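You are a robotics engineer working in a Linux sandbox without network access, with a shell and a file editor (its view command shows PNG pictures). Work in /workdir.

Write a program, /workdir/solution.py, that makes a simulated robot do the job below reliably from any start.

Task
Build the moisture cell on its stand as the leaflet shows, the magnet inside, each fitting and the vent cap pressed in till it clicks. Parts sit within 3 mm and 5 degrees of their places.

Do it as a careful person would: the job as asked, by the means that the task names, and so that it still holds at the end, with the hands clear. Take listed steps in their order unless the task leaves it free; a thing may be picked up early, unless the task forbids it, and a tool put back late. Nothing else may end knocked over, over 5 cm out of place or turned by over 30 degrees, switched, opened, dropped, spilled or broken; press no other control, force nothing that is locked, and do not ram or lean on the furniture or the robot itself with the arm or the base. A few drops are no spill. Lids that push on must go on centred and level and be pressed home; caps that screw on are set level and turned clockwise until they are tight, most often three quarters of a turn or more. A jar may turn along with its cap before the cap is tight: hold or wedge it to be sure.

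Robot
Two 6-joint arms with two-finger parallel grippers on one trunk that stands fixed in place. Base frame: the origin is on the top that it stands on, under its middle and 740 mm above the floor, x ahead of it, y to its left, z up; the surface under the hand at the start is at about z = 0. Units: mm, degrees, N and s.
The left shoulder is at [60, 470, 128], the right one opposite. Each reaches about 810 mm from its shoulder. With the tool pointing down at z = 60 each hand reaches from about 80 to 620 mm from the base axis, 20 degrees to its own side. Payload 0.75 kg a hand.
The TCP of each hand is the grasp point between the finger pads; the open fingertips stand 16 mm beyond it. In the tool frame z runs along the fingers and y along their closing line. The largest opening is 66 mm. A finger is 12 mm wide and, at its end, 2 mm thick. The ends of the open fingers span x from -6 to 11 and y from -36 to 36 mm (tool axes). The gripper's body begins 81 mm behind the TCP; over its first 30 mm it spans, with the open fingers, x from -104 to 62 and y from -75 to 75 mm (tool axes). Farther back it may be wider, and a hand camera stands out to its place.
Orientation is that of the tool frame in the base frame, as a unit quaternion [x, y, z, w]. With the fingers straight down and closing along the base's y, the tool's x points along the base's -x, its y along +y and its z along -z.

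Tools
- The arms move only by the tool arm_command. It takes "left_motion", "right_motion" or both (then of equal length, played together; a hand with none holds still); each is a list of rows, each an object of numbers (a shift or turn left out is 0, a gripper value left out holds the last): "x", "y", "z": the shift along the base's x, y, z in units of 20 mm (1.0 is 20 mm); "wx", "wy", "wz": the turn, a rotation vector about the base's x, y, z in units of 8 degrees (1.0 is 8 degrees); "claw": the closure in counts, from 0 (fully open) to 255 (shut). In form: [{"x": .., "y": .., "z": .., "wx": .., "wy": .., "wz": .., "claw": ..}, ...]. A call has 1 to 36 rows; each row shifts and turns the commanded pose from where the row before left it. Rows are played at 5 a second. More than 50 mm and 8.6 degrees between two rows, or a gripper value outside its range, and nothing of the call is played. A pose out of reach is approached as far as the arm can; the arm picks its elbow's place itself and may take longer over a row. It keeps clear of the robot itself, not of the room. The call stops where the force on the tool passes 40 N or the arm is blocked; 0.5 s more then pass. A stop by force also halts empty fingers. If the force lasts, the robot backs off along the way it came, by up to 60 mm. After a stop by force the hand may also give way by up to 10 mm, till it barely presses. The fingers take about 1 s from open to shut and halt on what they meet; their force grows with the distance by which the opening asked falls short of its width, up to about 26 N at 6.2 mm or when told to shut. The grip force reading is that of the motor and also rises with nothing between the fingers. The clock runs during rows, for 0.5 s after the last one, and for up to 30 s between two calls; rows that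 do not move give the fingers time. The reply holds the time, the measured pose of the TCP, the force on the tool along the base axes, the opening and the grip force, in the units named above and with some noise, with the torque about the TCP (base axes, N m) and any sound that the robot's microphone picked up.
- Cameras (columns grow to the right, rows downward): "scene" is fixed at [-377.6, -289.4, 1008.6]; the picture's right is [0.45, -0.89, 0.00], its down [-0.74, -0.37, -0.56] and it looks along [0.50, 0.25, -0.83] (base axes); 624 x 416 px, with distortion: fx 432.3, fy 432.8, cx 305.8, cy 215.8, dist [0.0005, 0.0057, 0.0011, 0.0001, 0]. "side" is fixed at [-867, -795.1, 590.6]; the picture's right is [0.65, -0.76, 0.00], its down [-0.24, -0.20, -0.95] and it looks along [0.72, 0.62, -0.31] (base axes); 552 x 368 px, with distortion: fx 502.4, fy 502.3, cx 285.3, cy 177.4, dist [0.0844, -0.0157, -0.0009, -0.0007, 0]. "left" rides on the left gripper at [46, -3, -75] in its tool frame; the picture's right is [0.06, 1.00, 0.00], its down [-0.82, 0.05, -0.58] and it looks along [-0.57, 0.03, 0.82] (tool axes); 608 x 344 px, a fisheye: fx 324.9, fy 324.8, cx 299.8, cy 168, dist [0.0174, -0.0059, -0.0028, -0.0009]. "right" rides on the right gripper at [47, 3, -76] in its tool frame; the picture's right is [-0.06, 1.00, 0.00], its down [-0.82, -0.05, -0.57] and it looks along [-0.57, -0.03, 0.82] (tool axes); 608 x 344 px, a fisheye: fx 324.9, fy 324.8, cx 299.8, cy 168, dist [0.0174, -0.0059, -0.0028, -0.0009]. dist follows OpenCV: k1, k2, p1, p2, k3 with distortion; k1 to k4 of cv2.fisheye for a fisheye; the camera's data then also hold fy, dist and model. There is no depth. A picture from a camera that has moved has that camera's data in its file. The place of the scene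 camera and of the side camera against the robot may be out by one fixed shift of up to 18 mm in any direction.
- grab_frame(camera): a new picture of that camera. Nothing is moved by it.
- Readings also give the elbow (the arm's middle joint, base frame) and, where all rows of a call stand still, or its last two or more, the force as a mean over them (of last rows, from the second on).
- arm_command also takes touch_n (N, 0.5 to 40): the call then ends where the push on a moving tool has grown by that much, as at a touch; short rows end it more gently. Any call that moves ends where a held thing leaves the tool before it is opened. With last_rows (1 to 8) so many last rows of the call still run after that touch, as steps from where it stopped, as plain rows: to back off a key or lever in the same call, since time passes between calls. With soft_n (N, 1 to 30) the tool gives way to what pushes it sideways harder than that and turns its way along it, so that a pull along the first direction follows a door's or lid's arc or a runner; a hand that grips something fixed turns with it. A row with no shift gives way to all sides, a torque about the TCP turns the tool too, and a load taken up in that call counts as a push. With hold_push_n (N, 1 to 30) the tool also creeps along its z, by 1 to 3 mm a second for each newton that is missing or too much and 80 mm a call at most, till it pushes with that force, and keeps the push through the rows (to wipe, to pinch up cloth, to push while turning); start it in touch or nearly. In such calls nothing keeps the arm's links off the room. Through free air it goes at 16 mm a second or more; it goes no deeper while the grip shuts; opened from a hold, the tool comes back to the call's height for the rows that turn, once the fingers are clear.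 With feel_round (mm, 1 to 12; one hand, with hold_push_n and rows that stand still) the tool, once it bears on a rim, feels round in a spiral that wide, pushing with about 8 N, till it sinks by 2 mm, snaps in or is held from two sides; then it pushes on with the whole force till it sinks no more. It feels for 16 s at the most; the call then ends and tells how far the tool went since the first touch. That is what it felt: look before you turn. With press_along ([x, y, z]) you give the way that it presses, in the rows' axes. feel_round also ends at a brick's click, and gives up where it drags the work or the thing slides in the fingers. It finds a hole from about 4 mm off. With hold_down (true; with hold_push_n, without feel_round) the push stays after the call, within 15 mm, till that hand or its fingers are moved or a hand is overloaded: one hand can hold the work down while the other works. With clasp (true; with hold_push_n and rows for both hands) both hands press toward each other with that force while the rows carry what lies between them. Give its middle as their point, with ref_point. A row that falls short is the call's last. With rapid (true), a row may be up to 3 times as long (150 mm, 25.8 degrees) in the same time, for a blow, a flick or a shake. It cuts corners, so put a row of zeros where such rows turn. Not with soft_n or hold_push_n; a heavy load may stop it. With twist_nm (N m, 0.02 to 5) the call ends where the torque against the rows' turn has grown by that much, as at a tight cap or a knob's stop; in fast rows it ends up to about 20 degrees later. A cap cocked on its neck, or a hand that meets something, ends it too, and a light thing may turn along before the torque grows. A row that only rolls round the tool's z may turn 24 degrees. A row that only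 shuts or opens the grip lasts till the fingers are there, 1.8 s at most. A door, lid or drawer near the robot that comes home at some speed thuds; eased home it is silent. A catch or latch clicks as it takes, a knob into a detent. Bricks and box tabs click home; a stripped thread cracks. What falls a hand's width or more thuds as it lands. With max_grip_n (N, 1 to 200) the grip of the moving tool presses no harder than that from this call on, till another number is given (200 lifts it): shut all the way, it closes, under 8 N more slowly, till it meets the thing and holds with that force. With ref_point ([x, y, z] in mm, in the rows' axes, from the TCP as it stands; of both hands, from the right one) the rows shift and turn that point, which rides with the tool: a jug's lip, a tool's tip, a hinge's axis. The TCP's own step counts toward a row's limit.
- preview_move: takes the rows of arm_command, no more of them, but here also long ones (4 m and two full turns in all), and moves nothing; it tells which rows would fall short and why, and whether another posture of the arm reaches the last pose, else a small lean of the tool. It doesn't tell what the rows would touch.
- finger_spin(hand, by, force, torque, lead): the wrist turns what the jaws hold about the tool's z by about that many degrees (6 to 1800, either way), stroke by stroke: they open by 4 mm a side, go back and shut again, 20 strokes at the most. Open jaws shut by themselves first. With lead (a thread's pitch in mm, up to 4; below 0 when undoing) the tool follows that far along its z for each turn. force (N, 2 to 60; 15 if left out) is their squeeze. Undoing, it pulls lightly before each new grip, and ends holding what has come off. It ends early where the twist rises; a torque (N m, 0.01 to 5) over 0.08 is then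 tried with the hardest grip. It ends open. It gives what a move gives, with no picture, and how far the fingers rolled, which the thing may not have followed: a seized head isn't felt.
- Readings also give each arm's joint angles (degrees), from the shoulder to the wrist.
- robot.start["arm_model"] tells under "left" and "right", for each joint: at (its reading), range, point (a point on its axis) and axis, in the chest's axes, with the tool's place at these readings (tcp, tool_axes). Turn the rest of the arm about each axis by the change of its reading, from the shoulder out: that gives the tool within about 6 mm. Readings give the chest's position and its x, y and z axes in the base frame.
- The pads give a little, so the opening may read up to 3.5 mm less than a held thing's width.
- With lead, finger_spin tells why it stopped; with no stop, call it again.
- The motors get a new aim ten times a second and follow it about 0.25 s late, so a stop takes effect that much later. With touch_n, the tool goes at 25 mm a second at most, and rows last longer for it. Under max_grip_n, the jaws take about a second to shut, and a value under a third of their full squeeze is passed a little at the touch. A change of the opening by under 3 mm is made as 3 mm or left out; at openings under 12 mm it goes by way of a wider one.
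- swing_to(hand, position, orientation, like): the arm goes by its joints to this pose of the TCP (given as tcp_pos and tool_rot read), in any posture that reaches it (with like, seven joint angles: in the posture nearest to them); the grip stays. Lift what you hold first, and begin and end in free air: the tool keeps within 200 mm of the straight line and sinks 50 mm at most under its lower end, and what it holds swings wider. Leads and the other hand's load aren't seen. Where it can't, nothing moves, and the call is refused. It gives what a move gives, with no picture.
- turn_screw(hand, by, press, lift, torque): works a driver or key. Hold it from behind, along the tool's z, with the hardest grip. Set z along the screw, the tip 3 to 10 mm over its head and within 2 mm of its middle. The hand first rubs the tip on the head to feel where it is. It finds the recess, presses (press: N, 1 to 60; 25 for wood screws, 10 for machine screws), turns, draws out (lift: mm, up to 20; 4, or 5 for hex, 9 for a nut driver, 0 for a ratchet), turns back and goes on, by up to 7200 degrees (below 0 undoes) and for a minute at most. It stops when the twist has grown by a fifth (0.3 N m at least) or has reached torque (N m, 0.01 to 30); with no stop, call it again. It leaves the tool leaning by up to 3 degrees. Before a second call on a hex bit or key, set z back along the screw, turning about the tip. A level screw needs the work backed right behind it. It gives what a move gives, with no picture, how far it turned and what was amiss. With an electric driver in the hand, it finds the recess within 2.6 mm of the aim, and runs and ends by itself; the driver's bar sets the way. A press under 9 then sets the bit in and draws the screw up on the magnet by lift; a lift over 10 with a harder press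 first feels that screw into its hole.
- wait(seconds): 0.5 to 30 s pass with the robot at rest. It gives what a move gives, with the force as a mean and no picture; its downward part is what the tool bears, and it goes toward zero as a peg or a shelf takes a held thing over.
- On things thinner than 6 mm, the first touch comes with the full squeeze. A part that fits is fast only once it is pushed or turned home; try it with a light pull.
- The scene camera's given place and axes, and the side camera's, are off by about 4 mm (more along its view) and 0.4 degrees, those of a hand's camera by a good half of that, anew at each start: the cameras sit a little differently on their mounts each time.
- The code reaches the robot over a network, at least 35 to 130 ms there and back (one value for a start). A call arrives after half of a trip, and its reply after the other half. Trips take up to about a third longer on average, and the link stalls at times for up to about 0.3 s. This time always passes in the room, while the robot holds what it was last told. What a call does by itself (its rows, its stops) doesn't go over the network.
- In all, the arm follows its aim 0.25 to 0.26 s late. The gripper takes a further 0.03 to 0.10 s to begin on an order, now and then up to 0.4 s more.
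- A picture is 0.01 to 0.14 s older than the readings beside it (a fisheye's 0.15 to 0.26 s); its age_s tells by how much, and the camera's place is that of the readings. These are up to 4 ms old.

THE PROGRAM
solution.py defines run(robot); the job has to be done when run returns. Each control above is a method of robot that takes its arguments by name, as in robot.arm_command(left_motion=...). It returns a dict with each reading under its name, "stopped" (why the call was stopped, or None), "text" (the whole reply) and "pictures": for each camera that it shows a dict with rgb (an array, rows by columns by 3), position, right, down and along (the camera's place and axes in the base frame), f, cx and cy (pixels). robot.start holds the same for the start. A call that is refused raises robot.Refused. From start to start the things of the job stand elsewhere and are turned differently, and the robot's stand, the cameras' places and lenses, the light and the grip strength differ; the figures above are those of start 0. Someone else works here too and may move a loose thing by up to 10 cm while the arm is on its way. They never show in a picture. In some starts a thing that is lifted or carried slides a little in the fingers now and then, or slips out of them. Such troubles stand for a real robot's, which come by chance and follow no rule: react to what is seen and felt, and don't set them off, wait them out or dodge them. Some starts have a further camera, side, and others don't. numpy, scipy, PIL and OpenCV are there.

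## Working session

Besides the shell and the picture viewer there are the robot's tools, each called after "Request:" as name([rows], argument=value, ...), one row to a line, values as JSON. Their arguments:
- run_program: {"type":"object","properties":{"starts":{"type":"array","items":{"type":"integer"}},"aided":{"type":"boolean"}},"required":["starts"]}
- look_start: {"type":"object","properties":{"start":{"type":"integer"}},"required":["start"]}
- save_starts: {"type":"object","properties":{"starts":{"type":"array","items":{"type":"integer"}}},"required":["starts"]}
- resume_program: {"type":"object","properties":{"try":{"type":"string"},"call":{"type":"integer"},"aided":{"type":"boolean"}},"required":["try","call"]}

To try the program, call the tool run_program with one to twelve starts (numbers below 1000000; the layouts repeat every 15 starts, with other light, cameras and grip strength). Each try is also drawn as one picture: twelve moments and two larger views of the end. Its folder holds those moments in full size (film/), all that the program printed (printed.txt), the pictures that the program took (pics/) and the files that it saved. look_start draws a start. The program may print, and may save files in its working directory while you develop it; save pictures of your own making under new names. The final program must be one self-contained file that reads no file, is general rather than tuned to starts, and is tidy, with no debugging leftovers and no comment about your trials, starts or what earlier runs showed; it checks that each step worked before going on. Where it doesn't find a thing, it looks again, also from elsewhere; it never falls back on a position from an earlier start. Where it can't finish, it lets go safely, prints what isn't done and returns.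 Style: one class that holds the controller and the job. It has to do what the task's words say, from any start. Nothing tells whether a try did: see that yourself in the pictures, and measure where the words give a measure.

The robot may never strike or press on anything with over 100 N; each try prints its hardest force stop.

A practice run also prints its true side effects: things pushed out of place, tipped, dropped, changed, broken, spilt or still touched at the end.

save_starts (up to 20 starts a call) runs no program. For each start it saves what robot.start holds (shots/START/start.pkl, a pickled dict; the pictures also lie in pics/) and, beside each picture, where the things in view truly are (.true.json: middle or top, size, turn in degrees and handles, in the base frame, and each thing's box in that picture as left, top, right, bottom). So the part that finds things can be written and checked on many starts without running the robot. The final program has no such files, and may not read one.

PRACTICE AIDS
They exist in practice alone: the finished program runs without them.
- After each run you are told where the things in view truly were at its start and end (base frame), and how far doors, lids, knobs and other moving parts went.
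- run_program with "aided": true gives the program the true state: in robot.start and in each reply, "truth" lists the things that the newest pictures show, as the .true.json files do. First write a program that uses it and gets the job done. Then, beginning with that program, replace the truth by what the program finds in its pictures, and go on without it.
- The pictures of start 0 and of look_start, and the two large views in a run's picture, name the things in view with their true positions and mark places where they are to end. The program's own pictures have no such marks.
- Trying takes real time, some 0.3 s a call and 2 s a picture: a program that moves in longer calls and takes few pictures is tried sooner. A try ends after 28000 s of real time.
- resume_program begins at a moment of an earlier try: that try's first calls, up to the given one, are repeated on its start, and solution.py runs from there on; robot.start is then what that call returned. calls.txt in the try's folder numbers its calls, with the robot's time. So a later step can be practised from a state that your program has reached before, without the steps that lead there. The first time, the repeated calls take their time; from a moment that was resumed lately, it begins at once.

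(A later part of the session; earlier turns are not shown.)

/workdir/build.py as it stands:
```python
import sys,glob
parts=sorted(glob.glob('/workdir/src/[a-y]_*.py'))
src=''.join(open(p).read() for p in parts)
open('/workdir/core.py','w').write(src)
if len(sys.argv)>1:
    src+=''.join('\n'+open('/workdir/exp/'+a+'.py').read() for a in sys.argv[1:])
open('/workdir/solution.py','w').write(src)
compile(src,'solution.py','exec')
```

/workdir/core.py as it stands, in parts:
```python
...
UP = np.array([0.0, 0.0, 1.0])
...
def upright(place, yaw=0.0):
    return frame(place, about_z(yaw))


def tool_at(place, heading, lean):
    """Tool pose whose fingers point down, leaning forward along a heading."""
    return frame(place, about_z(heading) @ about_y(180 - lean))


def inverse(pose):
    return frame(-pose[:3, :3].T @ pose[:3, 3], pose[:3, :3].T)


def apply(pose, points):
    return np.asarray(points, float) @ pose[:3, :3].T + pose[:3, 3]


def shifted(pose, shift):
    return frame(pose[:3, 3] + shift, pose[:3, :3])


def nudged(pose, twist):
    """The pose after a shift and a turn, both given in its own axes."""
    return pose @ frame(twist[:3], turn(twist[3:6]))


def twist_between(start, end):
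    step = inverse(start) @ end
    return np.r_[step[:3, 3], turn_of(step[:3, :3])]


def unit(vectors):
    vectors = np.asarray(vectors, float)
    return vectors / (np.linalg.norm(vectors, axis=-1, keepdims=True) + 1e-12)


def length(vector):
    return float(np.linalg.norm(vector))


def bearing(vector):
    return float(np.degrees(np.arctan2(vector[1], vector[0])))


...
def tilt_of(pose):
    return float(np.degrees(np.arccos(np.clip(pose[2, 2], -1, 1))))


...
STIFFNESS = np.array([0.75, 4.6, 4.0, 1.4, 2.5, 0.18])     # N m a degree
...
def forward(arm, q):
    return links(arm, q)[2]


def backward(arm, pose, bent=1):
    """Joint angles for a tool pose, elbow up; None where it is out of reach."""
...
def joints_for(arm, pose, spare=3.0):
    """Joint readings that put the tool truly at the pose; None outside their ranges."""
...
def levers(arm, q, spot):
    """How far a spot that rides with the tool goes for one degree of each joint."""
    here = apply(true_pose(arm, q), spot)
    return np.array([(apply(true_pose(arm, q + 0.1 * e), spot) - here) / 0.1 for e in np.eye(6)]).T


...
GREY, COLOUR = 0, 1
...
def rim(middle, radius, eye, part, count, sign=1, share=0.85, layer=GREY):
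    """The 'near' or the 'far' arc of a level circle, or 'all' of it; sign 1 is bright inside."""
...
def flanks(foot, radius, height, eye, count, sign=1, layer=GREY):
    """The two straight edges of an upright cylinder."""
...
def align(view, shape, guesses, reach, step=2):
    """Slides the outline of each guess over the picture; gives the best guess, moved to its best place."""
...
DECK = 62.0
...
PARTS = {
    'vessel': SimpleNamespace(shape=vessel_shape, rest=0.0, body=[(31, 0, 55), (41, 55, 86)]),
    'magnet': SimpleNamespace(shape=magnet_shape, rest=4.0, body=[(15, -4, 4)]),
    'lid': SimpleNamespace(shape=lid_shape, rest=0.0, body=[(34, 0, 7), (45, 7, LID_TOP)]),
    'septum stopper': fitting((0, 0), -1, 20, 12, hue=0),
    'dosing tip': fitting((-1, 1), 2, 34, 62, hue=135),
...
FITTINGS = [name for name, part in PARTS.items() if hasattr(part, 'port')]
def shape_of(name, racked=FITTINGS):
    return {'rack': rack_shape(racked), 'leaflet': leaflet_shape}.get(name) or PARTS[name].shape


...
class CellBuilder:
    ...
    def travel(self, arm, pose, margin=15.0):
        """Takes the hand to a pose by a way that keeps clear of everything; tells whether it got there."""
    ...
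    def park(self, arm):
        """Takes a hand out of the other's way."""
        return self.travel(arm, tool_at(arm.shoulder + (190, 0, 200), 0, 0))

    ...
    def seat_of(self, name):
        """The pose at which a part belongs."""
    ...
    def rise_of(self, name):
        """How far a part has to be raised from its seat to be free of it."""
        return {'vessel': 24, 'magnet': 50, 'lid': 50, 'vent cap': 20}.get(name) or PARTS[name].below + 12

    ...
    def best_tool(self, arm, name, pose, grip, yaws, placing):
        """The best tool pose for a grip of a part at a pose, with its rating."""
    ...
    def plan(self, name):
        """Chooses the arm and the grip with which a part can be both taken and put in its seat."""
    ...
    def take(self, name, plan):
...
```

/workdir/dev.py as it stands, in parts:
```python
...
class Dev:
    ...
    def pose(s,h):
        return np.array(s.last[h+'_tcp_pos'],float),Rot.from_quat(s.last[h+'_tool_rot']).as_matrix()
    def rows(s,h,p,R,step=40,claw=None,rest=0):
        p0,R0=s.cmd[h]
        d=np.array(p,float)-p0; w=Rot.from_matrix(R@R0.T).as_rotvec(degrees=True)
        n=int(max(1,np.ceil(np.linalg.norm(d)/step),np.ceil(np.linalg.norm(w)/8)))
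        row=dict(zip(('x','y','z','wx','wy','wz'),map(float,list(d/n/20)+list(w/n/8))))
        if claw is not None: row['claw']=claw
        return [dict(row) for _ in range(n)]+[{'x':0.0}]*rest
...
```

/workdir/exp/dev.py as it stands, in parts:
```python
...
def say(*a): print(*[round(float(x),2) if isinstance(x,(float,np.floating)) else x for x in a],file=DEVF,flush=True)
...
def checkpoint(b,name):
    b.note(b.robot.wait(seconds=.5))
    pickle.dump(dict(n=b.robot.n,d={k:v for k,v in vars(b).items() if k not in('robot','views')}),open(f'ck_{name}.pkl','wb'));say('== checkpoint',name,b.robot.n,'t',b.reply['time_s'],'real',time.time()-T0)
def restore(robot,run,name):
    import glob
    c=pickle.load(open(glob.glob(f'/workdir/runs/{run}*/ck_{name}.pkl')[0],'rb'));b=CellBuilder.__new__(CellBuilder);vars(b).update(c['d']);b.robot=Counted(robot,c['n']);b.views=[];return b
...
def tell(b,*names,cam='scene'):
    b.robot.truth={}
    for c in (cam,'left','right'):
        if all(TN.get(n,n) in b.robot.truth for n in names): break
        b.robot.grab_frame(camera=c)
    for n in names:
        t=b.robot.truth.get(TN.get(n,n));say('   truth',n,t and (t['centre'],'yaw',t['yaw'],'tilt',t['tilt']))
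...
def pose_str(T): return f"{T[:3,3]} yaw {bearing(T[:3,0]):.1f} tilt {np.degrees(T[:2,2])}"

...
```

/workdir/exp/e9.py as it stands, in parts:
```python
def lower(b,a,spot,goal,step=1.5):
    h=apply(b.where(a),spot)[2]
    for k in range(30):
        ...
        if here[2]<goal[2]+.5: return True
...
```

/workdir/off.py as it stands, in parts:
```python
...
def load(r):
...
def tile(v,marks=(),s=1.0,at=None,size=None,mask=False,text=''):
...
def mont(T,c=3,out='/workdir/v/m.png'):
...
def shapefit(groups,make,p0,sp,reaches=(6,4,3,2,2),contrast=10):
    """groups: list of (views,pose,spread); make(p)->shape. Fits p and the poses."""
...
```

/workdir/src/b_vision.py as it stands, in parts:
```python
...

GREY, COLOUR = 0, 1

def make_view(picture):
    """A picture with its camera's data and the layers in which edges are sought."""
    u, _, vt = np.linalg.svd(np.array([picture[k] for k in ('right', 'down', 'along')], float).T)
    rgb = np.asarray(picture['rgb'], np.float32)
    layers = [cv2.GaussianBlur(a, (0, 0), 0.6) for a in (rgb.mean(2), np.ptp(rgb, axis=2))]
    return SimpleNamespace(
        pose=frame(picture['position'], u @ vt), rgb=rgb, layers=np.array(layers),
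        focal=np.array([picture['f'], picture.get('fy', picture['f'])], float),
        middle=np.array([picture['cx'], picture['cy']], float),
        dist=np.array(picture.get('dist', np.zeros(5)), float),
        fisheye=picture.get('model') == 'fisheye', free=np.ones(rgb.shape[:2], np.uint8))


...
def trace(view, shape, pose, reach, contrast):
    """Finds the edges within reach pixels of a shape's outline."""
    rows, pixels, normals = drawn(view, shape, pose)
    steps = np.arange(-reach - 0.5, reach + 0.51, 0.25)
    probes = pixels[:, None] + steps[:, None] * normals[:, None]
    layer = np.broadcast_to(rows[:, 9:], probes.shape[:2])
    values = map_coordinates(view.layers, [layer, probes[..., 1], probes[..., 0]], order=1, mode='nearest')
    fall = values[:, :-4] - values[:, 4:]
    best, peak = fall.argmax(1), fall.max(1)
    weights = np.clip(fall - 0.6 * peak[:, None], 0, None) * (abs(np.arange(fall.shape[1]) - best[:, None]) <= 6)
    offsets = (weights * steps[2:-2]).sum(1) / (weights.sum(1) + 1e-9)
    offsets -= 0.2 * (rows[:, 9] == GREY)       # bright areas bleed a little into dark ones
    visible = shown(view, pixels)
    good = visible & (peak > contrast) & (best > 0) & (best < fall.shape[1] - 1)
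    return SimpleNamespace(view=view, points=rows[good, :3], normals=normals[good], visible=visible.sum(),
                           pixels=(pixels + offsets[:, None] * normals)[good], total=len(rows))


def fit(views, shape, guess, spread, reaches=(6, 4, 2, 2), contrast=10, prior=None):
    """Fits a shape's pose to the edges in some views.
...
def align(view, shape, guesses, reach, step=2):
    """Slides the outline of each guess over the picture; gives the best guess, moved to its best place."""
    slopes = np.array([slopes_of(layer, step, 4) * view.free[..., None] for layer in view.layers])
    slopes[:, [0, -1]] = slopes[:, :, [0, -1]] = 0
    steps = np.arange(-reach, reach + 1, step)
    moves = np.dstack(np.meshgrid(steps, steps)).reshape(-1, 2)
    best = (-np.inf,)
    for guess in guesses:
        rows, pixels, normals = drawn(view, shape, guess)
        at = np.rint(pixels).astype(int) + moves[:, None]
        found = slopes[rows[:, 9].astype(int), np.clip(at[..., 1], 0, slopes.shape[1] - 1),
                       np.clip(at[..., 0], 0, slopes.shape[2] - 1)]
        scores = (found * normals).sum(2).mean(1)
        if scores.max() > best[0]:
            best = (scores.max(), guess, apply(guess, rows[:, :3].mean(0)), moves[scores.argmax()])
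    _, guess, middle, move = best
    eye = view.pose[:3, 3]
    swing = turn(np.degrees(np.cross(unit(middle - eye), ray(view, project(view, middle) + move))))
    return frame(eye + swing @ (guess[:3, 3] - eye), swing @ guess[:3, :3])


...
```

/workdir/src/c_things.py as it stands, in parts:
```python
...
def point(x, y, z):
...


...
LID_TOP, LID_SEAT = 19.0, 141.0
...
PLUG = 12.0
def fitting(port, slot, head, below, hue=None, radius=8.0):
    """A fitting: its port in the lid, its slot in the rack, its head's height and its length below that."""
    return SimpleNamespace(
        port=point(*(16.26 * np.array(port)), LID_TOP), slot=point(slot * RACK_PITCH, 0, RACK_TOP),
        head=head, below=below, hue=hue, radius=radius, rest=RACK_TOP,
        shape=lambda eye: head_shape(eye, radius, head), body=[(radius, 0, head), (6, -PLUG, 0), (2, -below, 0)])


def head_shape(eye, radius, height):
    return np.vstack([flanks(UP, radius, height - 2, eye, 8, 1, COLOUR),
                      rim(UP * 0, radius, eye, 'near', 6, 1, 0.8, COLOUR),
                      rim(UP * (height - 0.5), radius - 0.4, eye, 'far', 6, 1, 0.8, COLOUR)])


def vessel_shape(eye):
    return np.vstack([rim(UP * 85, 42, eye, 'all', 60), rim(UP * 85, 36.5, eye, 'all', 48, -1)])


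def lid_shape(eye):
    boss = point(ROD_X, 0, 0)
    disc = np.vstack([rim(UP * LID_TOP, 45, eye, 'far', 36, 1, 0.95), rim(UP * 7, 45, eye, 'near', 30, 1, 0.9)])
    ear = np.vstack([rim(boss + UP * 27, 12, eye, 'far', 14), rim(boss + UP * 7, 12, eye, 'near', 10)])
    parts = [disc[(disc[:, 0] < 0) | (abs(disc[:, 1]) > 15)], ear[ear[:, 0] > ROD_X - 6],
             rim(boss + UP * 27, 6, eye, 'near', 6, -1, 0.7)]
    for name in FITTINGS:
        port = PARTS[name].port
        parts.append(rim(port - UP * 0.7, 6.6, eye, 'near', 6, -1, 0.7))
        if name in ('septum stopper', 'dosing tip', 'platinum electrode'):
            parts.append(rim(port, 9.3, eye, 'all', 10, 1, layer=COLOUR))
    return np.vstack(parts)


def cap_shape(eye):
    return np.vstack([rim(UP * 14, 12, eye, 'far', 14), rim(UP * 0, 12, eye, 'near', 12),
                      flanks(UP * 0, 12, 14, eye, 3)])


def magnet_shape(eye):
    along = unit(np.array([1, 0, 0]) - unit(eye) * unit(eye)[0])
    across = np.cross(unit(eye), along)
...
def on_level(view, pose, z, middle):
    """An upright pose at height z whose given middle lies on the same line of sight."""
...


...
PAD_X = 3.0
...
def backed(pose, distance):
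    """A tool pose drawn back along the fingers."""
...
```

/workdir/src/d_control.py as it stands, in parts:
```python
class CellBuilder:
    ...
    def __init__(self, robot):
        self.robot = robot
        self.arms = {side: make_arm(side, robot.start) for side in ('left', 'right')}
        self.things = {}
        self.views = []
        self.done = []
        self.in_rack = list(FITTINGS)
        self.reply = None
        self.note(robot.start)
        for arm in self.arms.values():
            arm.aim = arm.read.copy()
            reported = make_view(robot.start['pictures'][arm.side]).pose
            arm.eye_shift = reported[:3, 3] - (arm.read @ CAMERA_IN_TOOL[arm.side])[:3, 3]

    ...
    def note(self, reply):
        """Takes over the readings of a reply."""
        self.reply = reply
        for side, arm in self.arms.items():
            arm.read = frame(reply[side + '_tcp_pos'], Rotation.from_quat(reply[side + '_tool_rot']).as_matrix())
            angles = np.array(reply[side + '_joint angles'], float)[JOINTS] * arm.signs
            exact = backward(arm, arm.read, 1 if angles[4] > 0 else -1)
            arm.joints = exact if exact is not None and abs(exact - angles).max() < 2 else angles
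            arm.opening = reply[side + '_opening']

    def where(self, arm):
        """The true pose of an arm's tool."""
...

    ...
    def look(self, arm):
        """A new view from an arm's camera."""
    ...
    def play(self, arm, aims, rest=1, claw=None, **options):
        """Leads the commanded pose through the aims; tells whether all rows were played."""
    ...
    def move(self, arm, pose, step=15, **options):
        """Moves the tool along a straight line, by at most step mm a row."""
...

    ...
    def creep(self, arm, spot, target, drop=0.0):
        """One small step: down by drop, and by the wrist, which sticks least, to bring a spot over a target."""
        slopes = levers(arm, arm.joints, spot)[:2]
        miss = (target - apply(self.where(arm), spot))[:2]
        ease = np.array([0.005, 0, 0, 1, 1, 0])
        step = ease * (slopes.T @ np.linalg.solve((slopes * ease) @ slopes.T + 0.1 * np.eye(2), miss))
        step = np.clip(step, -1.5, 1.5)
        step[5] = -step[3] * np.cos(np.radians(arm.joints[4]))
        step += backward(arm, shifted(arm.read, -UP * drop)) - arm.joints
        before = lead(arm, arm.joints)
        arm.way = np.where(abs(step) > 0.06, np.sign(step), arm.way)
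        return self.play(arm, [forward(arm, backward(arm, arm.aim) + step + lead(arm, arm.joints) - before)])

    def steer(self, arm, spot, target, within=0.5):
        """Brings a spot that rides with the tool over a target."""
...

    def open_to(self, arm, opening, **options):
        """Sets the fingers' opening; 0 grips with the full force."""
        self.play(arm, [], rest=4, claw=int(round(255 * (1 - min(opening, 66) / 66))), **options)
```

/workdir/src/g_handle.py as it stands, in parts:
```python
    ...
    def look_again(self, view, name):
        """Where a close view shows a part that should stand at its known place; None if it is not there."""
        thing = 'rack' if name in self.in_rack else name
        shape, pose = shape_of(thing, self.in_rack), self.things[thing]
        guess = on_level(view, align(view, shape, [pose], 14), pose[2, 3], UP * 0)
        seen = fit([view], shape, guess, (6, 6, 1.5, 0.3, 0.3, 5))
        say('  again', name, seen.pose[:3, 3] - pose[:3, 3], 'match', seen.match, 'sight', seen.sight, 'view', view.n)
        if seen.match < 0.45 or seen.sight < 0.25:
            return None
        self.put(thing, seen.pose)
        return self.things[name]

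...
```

Request:
resume_program(try="017_start1", call=232)

```text
start 1: the program ran to its end; ended at 456 s after 64 calls; force stops 0; side effects: cell septum is still touched; picture: runs/018_start1/film.png
truly, at the start (base frame, mm): titration vessel middle [162.0, 133.0, 43.0], turned -59.0 degrees; cell lid middle [39.0, 287.0, 14.0], turned 179.0 degrees; stirring magnet middle [-3.0, -192.0, 4.0], turned 91.0 degrees; septum stopper middle [169.0, -194.0, 96.0], turned 82.0 degrees; dosing tip middle [153.0, -306.0, 78.0], turned 82.0 degrees; drain tip middle [163.0, -231.0, 72.0], turned 82.0 degrees; platinum electrode middle [174.0, -157.0, 85.0], turned 82.0 degrees; drying tube middle [158.0, -269.0, 128.0], turned 82.0 degrees; vent cap middle [246.0, -259.0, 12.0], turned 63.0 degrees; fitting holder middle [163.0, -231.0, 46.0], turned -98.0 degrees; leaflet middle [451.0, 220.0, 133.0], turned -70.0 degrees; small parts holder middle [60.0, -225.0, 11.0], turned -90.0 degrees; bottle cap middle [725.0, 507.0, 227.0], turned -93.0 degrees
truly, at the end (base frame, mm): titration vessel middle [154.0, 1.0, 105.0], turned -65.0 degrees; cell lid middle [172.0, 0.0, 154.0], turned -89.0 degrees; stirring magnet middle [157.0, 3.0, 70.0], turned -74.0 degrees; septum stopper middle [155.0, 0.0, 164.0], turned 80.0 degrees; dosing tip middle [153.0, -306.0, 78.0], turned 82.0 degrees; drain tip middle [163.0, -231.0, 72.0], turned 82.0 degrees; platinum electrode middle [174.0, -157.0, 85.0], turned 82.0 degrees; drying tube middle [158.0, -269.0, 128.0], turned 82.0 degrees; vent cap middle [246.0, -259.0, 12.0], turned 63.0 degrees; fitting holder middle [163.0, -231.0, 46.0], turned -98.0 degrees; small parts holder middle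 [60.0, -225.0, 11.0], turned -90.0 degrees; leaflet middle [451.0, 220.0, 133.0], turned -70.0 degrees
```

```bash
cd /workdir && cat runs/018_start1/dev.txt
```

```text
hold
   [ 2  1  1] [ -6  -3   3  10  -8 -12] [-2 -8 -4]
   [ 3  2  1] [ -7  -3   2  10  -7 -13] [-2 -7 -4]
   [ 3  2  1] [ -7  -3   2  10  -7 -13] [-1 -8 -4]
   [ 4  3  2] [ -8   2  -8  10  -2 -14] [-2 -7 -4]
   [ 5  2  2] [ -9   0  -3  10  -4 -16] [-2 -7 -3]
   [ 4 -5  2] [ -5  10 -21  -1  27  -6] [-2 -9 -4]
   [ 5 -4  3] [ -6  15 -32  -1  33  -7] [-1 -8 -3]
   [ 6 -4  3] [ -7  15 -33  -1  33  -8] [-2 -8 -4]
hold4
   [-2  2  4] [  3   9 -24   0  15   2] [-2 -8 -4]
   [-2  3  4] [ -5  15 -33  17  19  -1] [-1 -6 -4]
   [-1  5  4] [-6  0 -7 18 -7 -1] [-1 -6 -3]
   [ 1  5  4] [ -8   1 -10  18  -6  13] [-1 -6 -3]
   [ 2  6  4] [ -9   5 -16  18  -4  11] [-2 -5 -3]
wait
   [ 2  0 -4] [ -2  -3  13   0 -10  -2] [ 0 -6 -2]
   [ 3  0 -4] [ -4  -2  12   0 -10  -3] [-1 -4 -2]
   [ 3  0 -4] [ -4  -2  12   0 -10  -3] [-2 -5 -1]
z
   [ 1  1 -1] [ -1  19 -61   0  42  -2] [-2 -5 -2]
   [  6  11 -21] [  -5   51 -104    0   53   -6] [ 0  4  2]
   [  4  12 -64] [  3  78 -93 -12  55  -1] [ 1  6  3]
   [  7  14 -82] [  0  85 -98 -12  54  -4] [ 1  6  3]
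   [  8  17 -84] [  -1   87 -129  -10   66   -6] [ 1  4  3]
   [   8   18 -125] [   0  110 -116  -13   62   -4] [ 2  7  3]
   [   8   16 -181] [ -3 124 -57  -7  30  -5] [  2  10   3]
   [   8   14 -199] [ -3 138 -75  -8  51  -5] [ 2  9  3]
   [   7   14 -216] [ -3 138 -72  -8  47  -5] [  2  10   4]
   [   6   15 -234] [ -2 140 -70  -8  43  -4] [  3  10   3]
z3rows
   [  3   8 -14] [ -2  19 -62   1  27  -3] [ 2  8  3]
   [  4   5 -57] [ -4  25 -48   0  23  -4] [  2  10   3]
   [  2   1 -75] [ -2  22 -66   0  44  -3] [  1  10   3]
   [   1   -2 -106] [ -3  -3 -22   1   9  -4] [ 1  9  3]
   [   3   -5 -138] [ -6  10 -40   0  30  -6] [  2  10   4]
   [   4    7 -153] [ -1  25 -96  -7  46   4] [ 2  8  2]
   [   3   -1 -191] [ -5  13 -59   1  30   1] [ 2  8  3]
z3 norest
   [ -1  -5 -35] [ 1  5  2 -1 10  1] [ 1  9  2]
   [  0   1 -53] [  0   9 -28   0  19  -7] [ 1  9  2]
   [   1  -11 -100] [-3 -7 30 -1 -7 -3] [  1  10   2]
   [   0   -1 -112] [-1 -9  0  1 -7  8] [ 1  8  2]
   [  -1   -5 -117] [  1 -54  23  -4 -27  -6] [  3  10   4]
   [   0   -3 -118] [  3 -96  36  -8 -55  -5] [ 1  8  7]
   [   0   -2 -118] [  -1 -112    3    1  -30   -1] [ 2  7  8]
pitch
   [ 0  0  0] [  0   0   0   0 -20   0] [ 1  7  7]
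   [ 0 -1  0] [  0  -2   4   0 -42   0] [ 1  7  8]
   [ -2 -11   4] [ -1 -43  63   1 -96   0] [  2   7  10]
   [-10 -40   1] [  1 -45  70   4 -48   8] [ 0  0  1]
   [-11 -40  -1] [ -6 -44  73  20 -70   2] [ 1  5  6]
   [-17 -74   0] [  1 -44  72   6  -2   7] [-1 -4  0]
   [-17 -73   0] [  1 -41  68   6  20   7] [ 0 -7  1]
   [-13 -65   0] [ -3 -50  81   8   3   4] [ 0 -1  6]
   [-12 -62   1] [ -4 -42  66   8  30   3] [-1 -6  1]
   [ -7 -40   2] [ -3 -43  66   4  -5   5] [ 0  0  2]
   [ -6 -40   0] [ -4 -43  69   4  11   4] [-2 -4 -1]
   [ -4 -29   2] [ -5 -48  74   7  -1   3] [ 0 -1  6]
roll
   [-2  8  0] [ -4   4  -5  -3 -13   6] [ 0  3  9]
   [-3 10  1] [ -7  -1   0 -14 -22   4] [ 1 -2  3]
   [-3 10  0] [ -7  -1   2 -34 -24   4] [ 0 -1  3]
   [-26  11   3] [ -6   3 -10   2  -4   7] [ 0  1  1]
   [-26  10   1] [ -6   3  -5 -18  -8   7] [ 0 -1  0]
   [-29  13   1] [-18   9 -16  -5  -2  -3] [ 0  1  4]
   [-28  13   1] [-19  10 -16  15  -2  -4] [ 1  1  5]
   [-28  13   1] [-19  10 -16  35  -2  -4] [ 0 -1  3]
   [-26  10   0] [-14  18 -28  37  17   0] [-2 -7 -1]
   [-24  10   0] [ -8  18 -27  41  15   5] [-1 -4 -1]
   [-19  15  -1] [ -3   7  -9  38 -18   1] [ 0  5  8]
   [-19  15  -1] [ -3   7  -9  58 -18   1] [-1  4  7]
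```

```bash
cd /workdir
cat > /tmp/a.py <<'E'
import sys;sys.path.insert(0,'/workdir')
from off import *
np.set_printoptions(precision=2)
def make(p):
    R,r,d=p
    def sh(eye):
        parts=[]
        for n in FITTINGS:
            port=PARTS[n].port*[d/16.26,d/16.26,1];lay=GREY if PARTS[n].hue is None else COLOUR
            parts+=[rim(port,R,eye,'all',16,1,layer=lay),rim(port,r,eye,'all',16,-1,layer=lay)]
        return np.vstack(parts)
    return sh
V=load('014');W=load('013');X=load('017')
G=[([V[i]],V[i].tool@V[i].grasp,(3,3,3,1,1,2)) for i in (0,1)]+[([V[i]],V[i].things['lid'],(3,3,3,1,1,2)) for i in (2,5)]+[([W[i]],W[i].tool@W[i].grasp,(3,3,3,1,1,2)) for i in (10,11)]
p,Ps=shapefit(G,make,(9.3,7.5,16.26),(1,1,.01),(4,3,3,2,2));print(p)
for P,g in zip(Ps,G):print(P[:3,3]-g[1][:3,3],np.degrees(P[:2,2]))
def make2(p):
    R,spot,h,ch,rt=p
    return lambda eye:np.vstack([flanks(UP,R,h-3,eye,8,1,COLOUR),rim(UP*ch,R,eye,'near',10,1,.8,COLOUR),rim(UP*h,rt,eye,'far',10,1,.7,COLOUR),rim(UP*h,spot,eye,'all',16,-1,layer=COLOUR)])
n='septum stopper'
for v in (V[3],V[4]): v.free[:]=1
G=[([V[3]],V[3].things[n],(3,3,.5,0,0,0)),([V[4]],V[4].tool@V[4].grasp,(2,2,2,.5,.5,0)),([X[-1]],X[-1].things[n],(2,2,1,.5,.5,0)),([X[2]],X[2].things[n],(2,2,1,.5,.5,0))]
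p,Ps=shapefit(G,make2,(8,4,20,0,7.3),(.5,1,.01,1,1),(4,3,3,2,2));print(p)
for P,g in zip(Ps,G):print(P[:3,3]-g[1][:3,3],np.degrees(P[:2,2]))
T=[tile(g[0][0],[(make2(p),P)],s=4,at=apply(P,UP*10),size=110) for g,P in zip(G[:3],Ps)]
Y=load('016')
T+=[tile(Y[i],s=3,at=apply(Y[i].things['drying tube'],UP*55),size=147) for i in (3,4,5)]
mont(T,3)
E
python3 /tmp/a.py
```

```text
match ['0:113/115', '1:110/112', '2:144/146', '5:91/100', '10:96/113', '11:111/115']
[  9.47   7.64  16.26]
[ 0.24  0.07  0.59] [ 0.07  0.05]
[ 0.01 -0.01  0.63] [ 0.31  0.24]
[ 0.04  0.02  0.95] [ 0.15  0.21]
[-0.41 -0.42  0.82] [ 0.16 -0.12]
[ 0.40 -0.49  1.05] [-0.49 -0.43]
[-0.61 -0.11  0.25] [-0.49  0.42]
match ['3:51/52', '4:37/52', '4:39/52', '2:41/52']
[ 8.15  4.04 20.00 -0.53  7.16]
[ 0.90  1.95 -4.66] [-0.00 -0.00]
[ 0.23  0.99 -4.36] [ 0.02  1.36]
[-0.86 -3.10  0.04] [ 1.01  4.67]
[-0.76 -3.24  0.61] [ 1.21  6.03]
```

View /workdir/v/m.png

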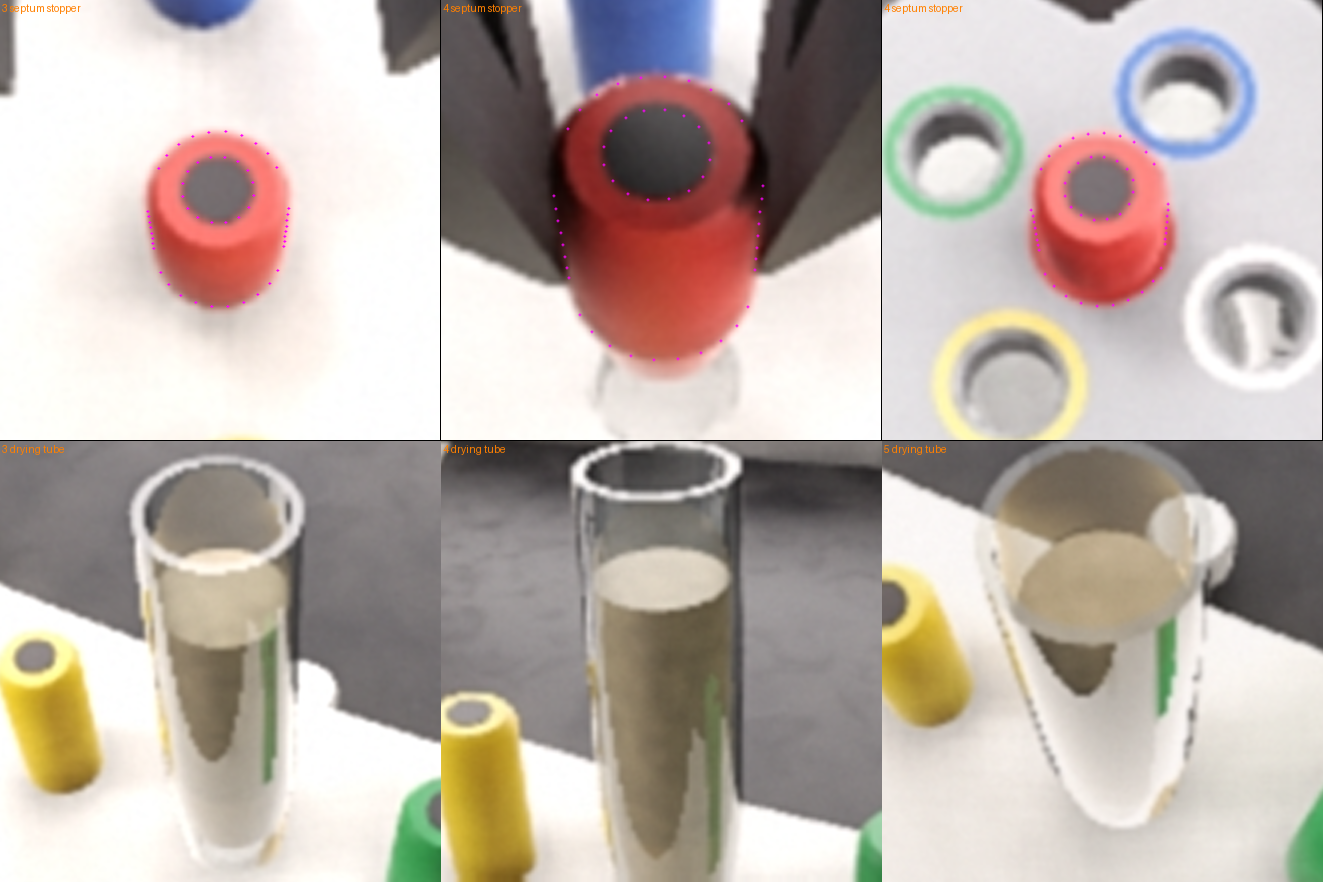

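```bash
cd /workdir && python3 - <<'E'
s=open('src/b_vision.py').read()
s=s.replace("GREY, COLOUR = 0, 1","GREY, COLOUR, EITHER = 0, 1, 2      # EITHER is grey, whichever side of the edge is the bright one")
s=s.replace("layers=np.array(layers),","layers=np.array(layers + layers[:1]),")
s=s.replace("    fall = values[:, :-4] - values[:, 4:]\n","    fall = values[:, :-4] - values[:, 4:]\n    fall = np.where(rows[:, 9:] == EITHER, abs(fall), fall)\n")
s=s.replace("        scores = (found * normals).sum(2).mean(1)\n","        agreement = (found * normals).sum(2)\n        scores = np.where(rows[:, 9] == EITHER, abs(agreement), agreement).mean(1)\n")
open('src/b_vision.py','w').write(s)
s=open('src/c_things.py').read()
a=s.index('def head_shape');b=s.index('def vessel_shape')
s=s[:a]+'''def head_shape(eye, radius, height):
    parts = [flanks(UP, radius, height - 3, eye, 8, 1, COLOUR),
             rim(UP * 0, radius, eye, 'near' if eye[2] > 0 else 'far', 10, 1, 0.8, COLOUR),
             rim(UP * height, radius - 0.8, eye, 'far' if eye[2] > height else 'near', 10, 1, 0.7, COLOUR)]
    if unit(eye - UP * height)[2] > 0.3:
        parts.append(rim(UP * height, 4, eye, 'all', 16, -1, layer=COLOUR))
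    return np.vstack(parts)


def tube_shape(eye):
    """The drying tube's glass rim."""
    return np.vstack([rim(UP * 84, radius, eye, 'all', 24, layer=EITHER) for radius in (11, 9)])


def cell_shape(filled):
    """The lid on the vessel: the rings round its empty ports and the tops of the fittings in the others."""
    def shape(eye):
        parts = [rim(UP * LID_TOP, 45, eye, 'far', 16, layer=EITHER)]
        for name in FITTINGS:
            part = PARTS[name]
            layer = GREY if part.hue is None else COLOUR
            if name not in filled:
                parts += [rim(part.port + UP * 0.4, radius, eye, 'all', 16, sign, layer=layer)
                          for radius, sign in ((9.5, 1), (7.6, -1))]
            elif part.hue is not None:
                parts.append(rim(part.port + UP * part.head, 4, eye, 'all', 12, -1, layer=COLOUR))
        return np.vstack(parts)
    return shape


'''+s[b:]
s=s.replace("shape=lambda eye: head_shape(eye, radius, head), body=","shape=tube_shape if hue is None else lambda eye: head_shape(eye, radius, head),\n        body=")
open('src/c_things.py','w').write(s)

s=open('src/d_control.py').read()
s=s.replace("        step = np.clip(step, -1.5, 1.5)\n","        step = np.clip(0.7 * step, -1.5, 1.5) * (length(miss) > 0.3)\n")
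s=s.replace("        self.reply = None\n","        self.reply = None\n        self.clicks = 0\n")
s=s.replace("        self.reply = reply\n","        self.reply = reply\n        self.clicks += any(word in str(reply.get('heard')) for word in ('snap', 'click'))\n")
s=s.replace('''    def open_to(''','''    def lower(self, arm, spot, goal, step=1.5):
        """Lowers a spot in small steered steps till it is at the goal or rests; gives its height over the goal."""
        heights = [apply(self.where(arm), spot)[2] - goal[2]]
        patience = int(np.ceil(6 / step))
        while heights[-1] > 0.6 and (len(heights) <= patience + 1 or heights[-1 - patience] - heights[-1] > 1.2):
            played = self.creep(arm, spot, goal, min(step, heights[-1] + 1))
            heights.append(apply(self.where(arm), spot)[2] - goal[2])
            say('       low', 10 * (apply(self.where(arm), spot) - goal), np.array(self.reply[arm.side + '_ft_force']))
            if not played:
                break
        return heights[-1]

    def push(self, arm, spot, forces):
        """Presses straight down at a spot with rising force till something clicks, then eases off."""
        base, clicks, last = backward(arm, arm.aim), self.clicks, 0
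        give = -np.degrees(levers(arm, arm.joints, spot)[2]) / 1000 / STIFFNESS
        for force in forces:
            played = self.play(arm, [forward(arm, base + give * f) for f in np.linspace(last, force, 4)[1:]], rest=2)
            say('       push', force, apply(self.where(arm), spot), np.array(self.reply[arm.side + '_ft_force']))
            if not played:
                return
            last = force
            if self.clicks > clicks:
                break
        self.play(arm, [forward(arm, base + give * f) for f in np.linspace(last, 0, 4)[1:]])

    def open_to(''')
open('src/d_control.py','w').write(s)
E
cat > src/h_place.py <<'E'

    # ------------------------------------------------------------ putting a part in its seat

    def filled(self):
        return [name for name in FITTINGS if name in self.done]

    def look_at_cell(self, view):
        """Refines the lid's place on the vessel, and with it the fittings', from a close view."""
        seen = fit([view], cell_shape(self.filled()), self.things['lid'], (2, 2, 0.7, 0.2, 0.2, 1.5), (6, 4, 2, 2))
        say('  cell', view.n, twist_between(self.things['lid'], seen.pose), seen.match, seen.sight)
        if seen.match > 0.5 and seen.sight > 0.2:
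            self.things['lid'] = seen.pose
            for name in self.filled():
                self.things[name] = self.seat_of(name)

    def carry(self, arm, name):
        """Takes the held part over its seat; gives the part's seated pose, turned as suits the arm."""
        grip = SimpleNamespace(tool=inverse(arm.grasp), width=arm.grip.width)
        tool = self.best_tool(arm, name, self.seat_of(name), grip, (0,) if name == 'lid' else range(0, 360, 10), True)[1]
        if tool is None or not self.travel(arm, shifted(tool, UP * (self.rise_of(name) + 6))):
            return None
        return tool @ arm.grasp

    def let_go(self, arm, pose):
        """Opens the fingers a little and draws them back from the part, which stays at the pose."""
        self.open_to(arm, arm.grip.width + 8)
        self.things[arm.load], arm.load = pose, None
        self.move(arm, backed(self.where(arm), 55), 8, learn=False)

    def plug_in(self, arm, name):
        """Sets the held fitting or cap into its opening."""
        seat = self.carry(arm, name)
        if seat is None:
            return False
        yaw, plug = bearing(seat[:3, 0]), 9.0 if name == 'vent cap' else PLUG
        below = PARTS[name].below if name in FITTINGS else plug
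        self.look_at_cell(self.look(arm))
        for tip in sorted({below, plug}, reverse=True):
            seat = upright(self.seat_of(name)[:3, 3], yaw)
            self.move(arm, shifted(seat @ inverse(arm.grasp), UP * (tip + 7)), 5)
            spot = apply(arm.grasp, -UP * tip)
            self.steer(arm, spot, seat[:3, 3], 0.6 if tip == plug else 1.5)
            view = self.look(arm)
            self.look_at_cell(view)
            tell(self, name); say('   believed', pose_str(self.where(arm) @ arm.grasp), 'seat', self.seat_of(name)[:3, 3])
            left = self.lower(arm, spot, self.seat_of(name)[:3, 3] - UP * (plug - 3), 1.5 if tip == plug else 3)
            if left > 4:
                return False
        self.let_go(arm, seat)
        return True

    def press_home(self, name):
        """Presses on a part's top with shut fingers till it clicks."""
        top = apply(self.things[name], UP * PARTS[name].body[0][2])
        best = None
        for arm in self.arms.values():
            for lean in (0, 12, 24, 36, 48):
                spot = point(PAD_X + 5 * (lean > 0), 0, 15.3)
                for heading in range(0, 360, 15):
                    tool = nudged(tool_at(top, heading, lean), np.r_[-spot, 0, 0, 0])
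                    rating = self.rating(arm, [shifted(tool, UP * 18), tool], 0, [name], ['drying tube'])
                    if rating is not None:
                        rating -= lean / 6 + length(self.where(arm)[:3, 3] - top) / 40
                        if best is None or rating > best[0]:
                            best = (rating, arm, tool, spot)
        if best is None:
            return False
        _, arm, tool, spot = best
        say('press', arm.side, joints_for(arm, tool), 180 - tilt_of(tool))
        clicks = self.clicks
        self.open_to(arm, 14 if name == 'drying tube' else 0)
        if not self.travel(arm, shifted(tool, UP * 18)):
            return False
        self.look_at_cell(self.look(arm))
        self.move(arm, shifted(tool, UP * 6), 4)
        self.steer(arm, spot, top, 1.0)
        self.lower(arm, spot, top - UP * 4, 2)
        self.push(arm, spot, (12, 19, 26, 32, 38))
        self.move(arm, shifted(tool, UP * 18), 6, learn=False)
        return self.clicks > clicks
E
cat > exp/e11.py <<'E'
def run(robot):
    b=restore(robot,'017','red');b.clicks=0;L,R=b.arms['left'],b.arms['right'];b.done=['vessel','magnet','lid','septum stopper']
    for name in ('dosing tip','drain tip','platinum electrode','drying tube','vent cap'):
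        b.tag=name;plan=b.plan(name);a=plan.arm
        say('plan',name,a.side,plan.rating,joints_for(a,plan.tool),'lean',180-tilt_of(plan.tool),plan.grip.width)
        if not b.take(name,plan): return
        b.look(a);checkpoint(b,'got'+name)
        ok=b.plug_in(a,name);tell(b,name);b.look(a)
        if not ok: return
        ok=b.press_home(name);tell(b,name,'lid');say('pressed',ok);b.done.append(name);checkpoint(b,name)
    b.park(R)
E
python3 build.py dev e11
```

```text
(no output)
```

Request:
resume_program(try="017_start1", call=232, aided=true)

```text
start 1: the program ran to its end; ended at 390 s after 3 calls; force stops 0; side effects: none; picture: runs/019_start1/film.png
truly, at the start (base frame, mm): titration vessel middle [162.0, 133.0, 43.0], turned -59.0 degrees; cell lid middle [39.0, 287.0, 14.0], turned 179.0 degrees; stirring magnet middle [-3.0, -192.0, 4.0], turned 91.0 degrees; septum stopper middle [169.0, -194.0, 96.0], turned 82.0 degrees; dosing tip middle [153.0, -306.0, 78.0], turned 82.0 degrees; drain tip middle [163.0, -231.0, 72.0], turned 82.0 degrees; platinum electrode middle [174.0, -157.0, 85.0], turned 82.0 degrees; drying tube middle [158.0, -269.0, 128.0], turned 82.0 degrees; vent cap middle [246.0, -259.0, 12.0], turned 63.0 degrees; fitting holder middle [163.0, -231.0, 46.0], turned -98.0 degrees; leaflet middle [451.0, 220.0, 133.0], turned -70.0 degrees; small parts holder middle [60.0, -225.0, 11.0], turned -90.0 degrees; bottle cap middle [725.0, 507.0, 227.0], turned -93.0 degrees
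truly, at the end (base frame, mm): titration vessel middle [155.0, -1.0, 105.0], turned -64.0 degrees; cell lid middle [172.0, -1.0, 154.0], turned -88.0 degrees; stirring magnet middle [157.0, 2.0, 70.0], turned -73.0 degrees; septum stopper middle [155.0, -1.0, 164.0], turned 80.0 degrees; dosing tip middle [153.0, -306.0, 78.0], turned 82.0 degrees; drain tip middle [163.0, -231.0, 72.0], turned 82.0 degrees; platinum electrode middle [174.0, -157.0, 85.0], turned 82.0 degrees; drying tube middle [158.0, -269.0, 128.0], turned 82.0 degrees; vent cap middle [246.0, -259.0, 12.0], turned 63.0 degrees; fitting holder middle [163.0, -231.0, 46.0], turned -98.0 degrees; small parts holder middle [60.0, -225.0, 11.0], turned -90.0 degrees; leaflet middle [451.0, 220.0, 133.0], turned -70.0 degrees
```

```bash
cd /workdir && cat runs/019_start1/dev.txt | awk '/low/{c++; l=$0; if(c%3==0) print; next} {if(l!=""){print l; l=""}; print}'; python3 off.py 019 -s 0.55 -c 5
```

```text
plan dosing tip right 49.74 [ 57.0 -40.9 145.6   5.7  59.3 -25.7] lean 15.17 16.0
  again dosing tip [ 0.5 -0.7 -0.3] match 0.4 sight 0.78 view 0
```

View /workdir/v/m.png

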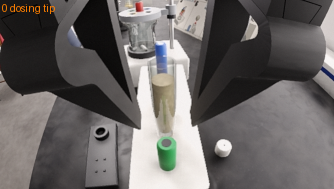

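```bash
cd /workdir && cat > /tmp/a.py <<'E'
import sys;sys.path.insert(0,'/workdir')
from off import *
V=load('019');v=V[0];sh=shape_of('rack',FITTINGS[1:])
f=fit([v],sh,v.things['rack'],(6,6,1.5,.3,.3,5));print(f.match)
n='dosing tip';g=fit([v],PARTS[n].shape,v.things[n],(3,3,.7,.3,.3,0));print(g.match,g.sight,g.pose[:3,3]-v.things[n][:3,3])
n='drying tube';h=fit([v],PARTS[n].shape,v.things[n],(3,3,.7,.3,.3,0),(4,3,2));print(h.match,h.sight,h.pose[:3,3]-v.things[n][:3,3])
mont([tile(v,[(sh,f.pose),(tube_shape,h.pose)],s=2.2,mask=True)],1)
E
python3 /tmp/a.py
```

```text
0.4044943820224719
0.6153846153846154 1.0 [ 0.8 -0.5 -0.3]
0.22916666666666666 1.0 [ 0.6  1.9 -0.1]
```

View /workdir/v/m.png

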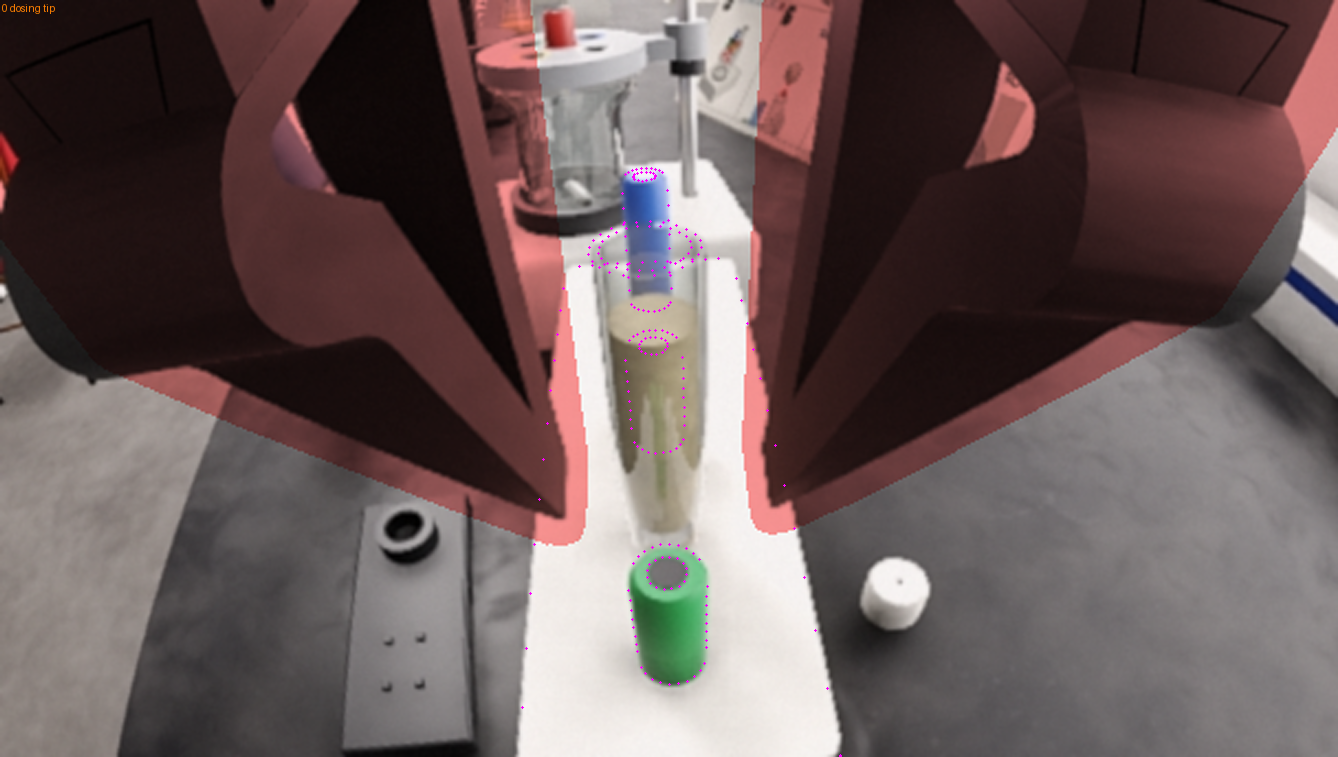

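```bash
cd /workdir && python3 - <<'E'
s=open('src/g_handle.py').read()
s=s.replace("thing = 'rack' if name in self.in_rack else name","thing = 'rack' if name == 'drying tube' else name")
s=s.replace("guess = on_level(view, align(view, shape, [pose], 14), pose[2, 3], UP * 0)","guess = on_level(view, align(view, shape, [pose], 14), pose[2, 3], shape(apply(inverse(pose), view.pose[:3, 3]))[:, :3].mean(0))")
s=s.replace("(6, 6, 1.5, 0.3, 0.3, 5))","(6, 6, 0.3, 0.1, 0.1, 5))").replace("seen.match < 0.45 or seen.sight < 0.25","seen.match < 0.25 or seen.sight < 0.15")
open('src/g_handle.py','w').write(s)
s=open('src/c_things.py').read()
s=s.replace("head_shape(eye, radius, head),\n","head_shape(eye, radius - 0.25, head),\n")
open('src/c_things.py','w').write(s)
E
python3 build.py dev e11
```

```text
(no output)
```

Request:
resume_program(try="017_start1", call=232, aided=true)

```text
start 1: the program ran to its end; ended at 810 s after 303 calls; force stops 0; side effects: none; picture: runs/020_start1/film.png
truly, at the start (base frame, mm): titration vessel middle [162.0, 133.0, 43.0], turned -59.0 degrees; cell lid middle [39.0, 287.0, 14.0], turned 179.0 degrees; stirring magnet middle [-3.0, -192.0, 4.0], turned 91.0 degrees; septum stopper middle [169.0, -194.0, 96.0], turned 82.0 degrees; dosing tip middle [153.0, -306.0, 78.0], turned 82.0 degrees; drain tip middle [163.0, -231.0, 72.0], turned 82.0 degrees; platinum electrode middle [174.0, -157.0, 85.0], turned 82.0 degrees; drying tube middle [158.0, -269.0, 128.0], turned 82.0 degrees; vent cap middle [246.0, -259.0, 12.0], turned 63.0 degrees; fitting holder middle [163.0, -231.0, 46.0], turned -98.0 degrees; leaflet middle [451.0, 220.0, 133.0], turned -70.0 degrees; small parts holder middle [60.0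, -225.0, 11.0], turned -90.0 degrees; bottle cap middle [725.0, 507.0, 227.0], turned -93.0 degrees
truly, at the end (base frame, mm): titration vessel middle [154.0, 0.0, 105.0], turned -64.0 degrees; cell lid middle [172.0, -1.0, 154.0], turned -89.0 degrees; stirring magnet middle [156.0, 3.0, 70.0], turned -73.0 degrees; septum stopper middle [154.0, -1.0, 164.0], turned 80.0 degrees; dosing tip middle [138.0, 15.0, 146.0], turned 130.0 degrees; drain tip middle [138.0, -17.0, 140.0], turned -147.0 degrees; platinum electrode middle [170.0, 16.0, 153.0], turned 44.0 degrees; drying tube middle [171.0, -17.0, 196.0], turned 99.0 degrees; vent cap middle [171.0, -17.0, 248.0], turned -23.0 degrees; fitting holder middle [163.0, -231.0, 46.0], turned -98.0 degrees; leaflet middle [451.0, 220.0, 133.0], turned -70.0 degrees
```

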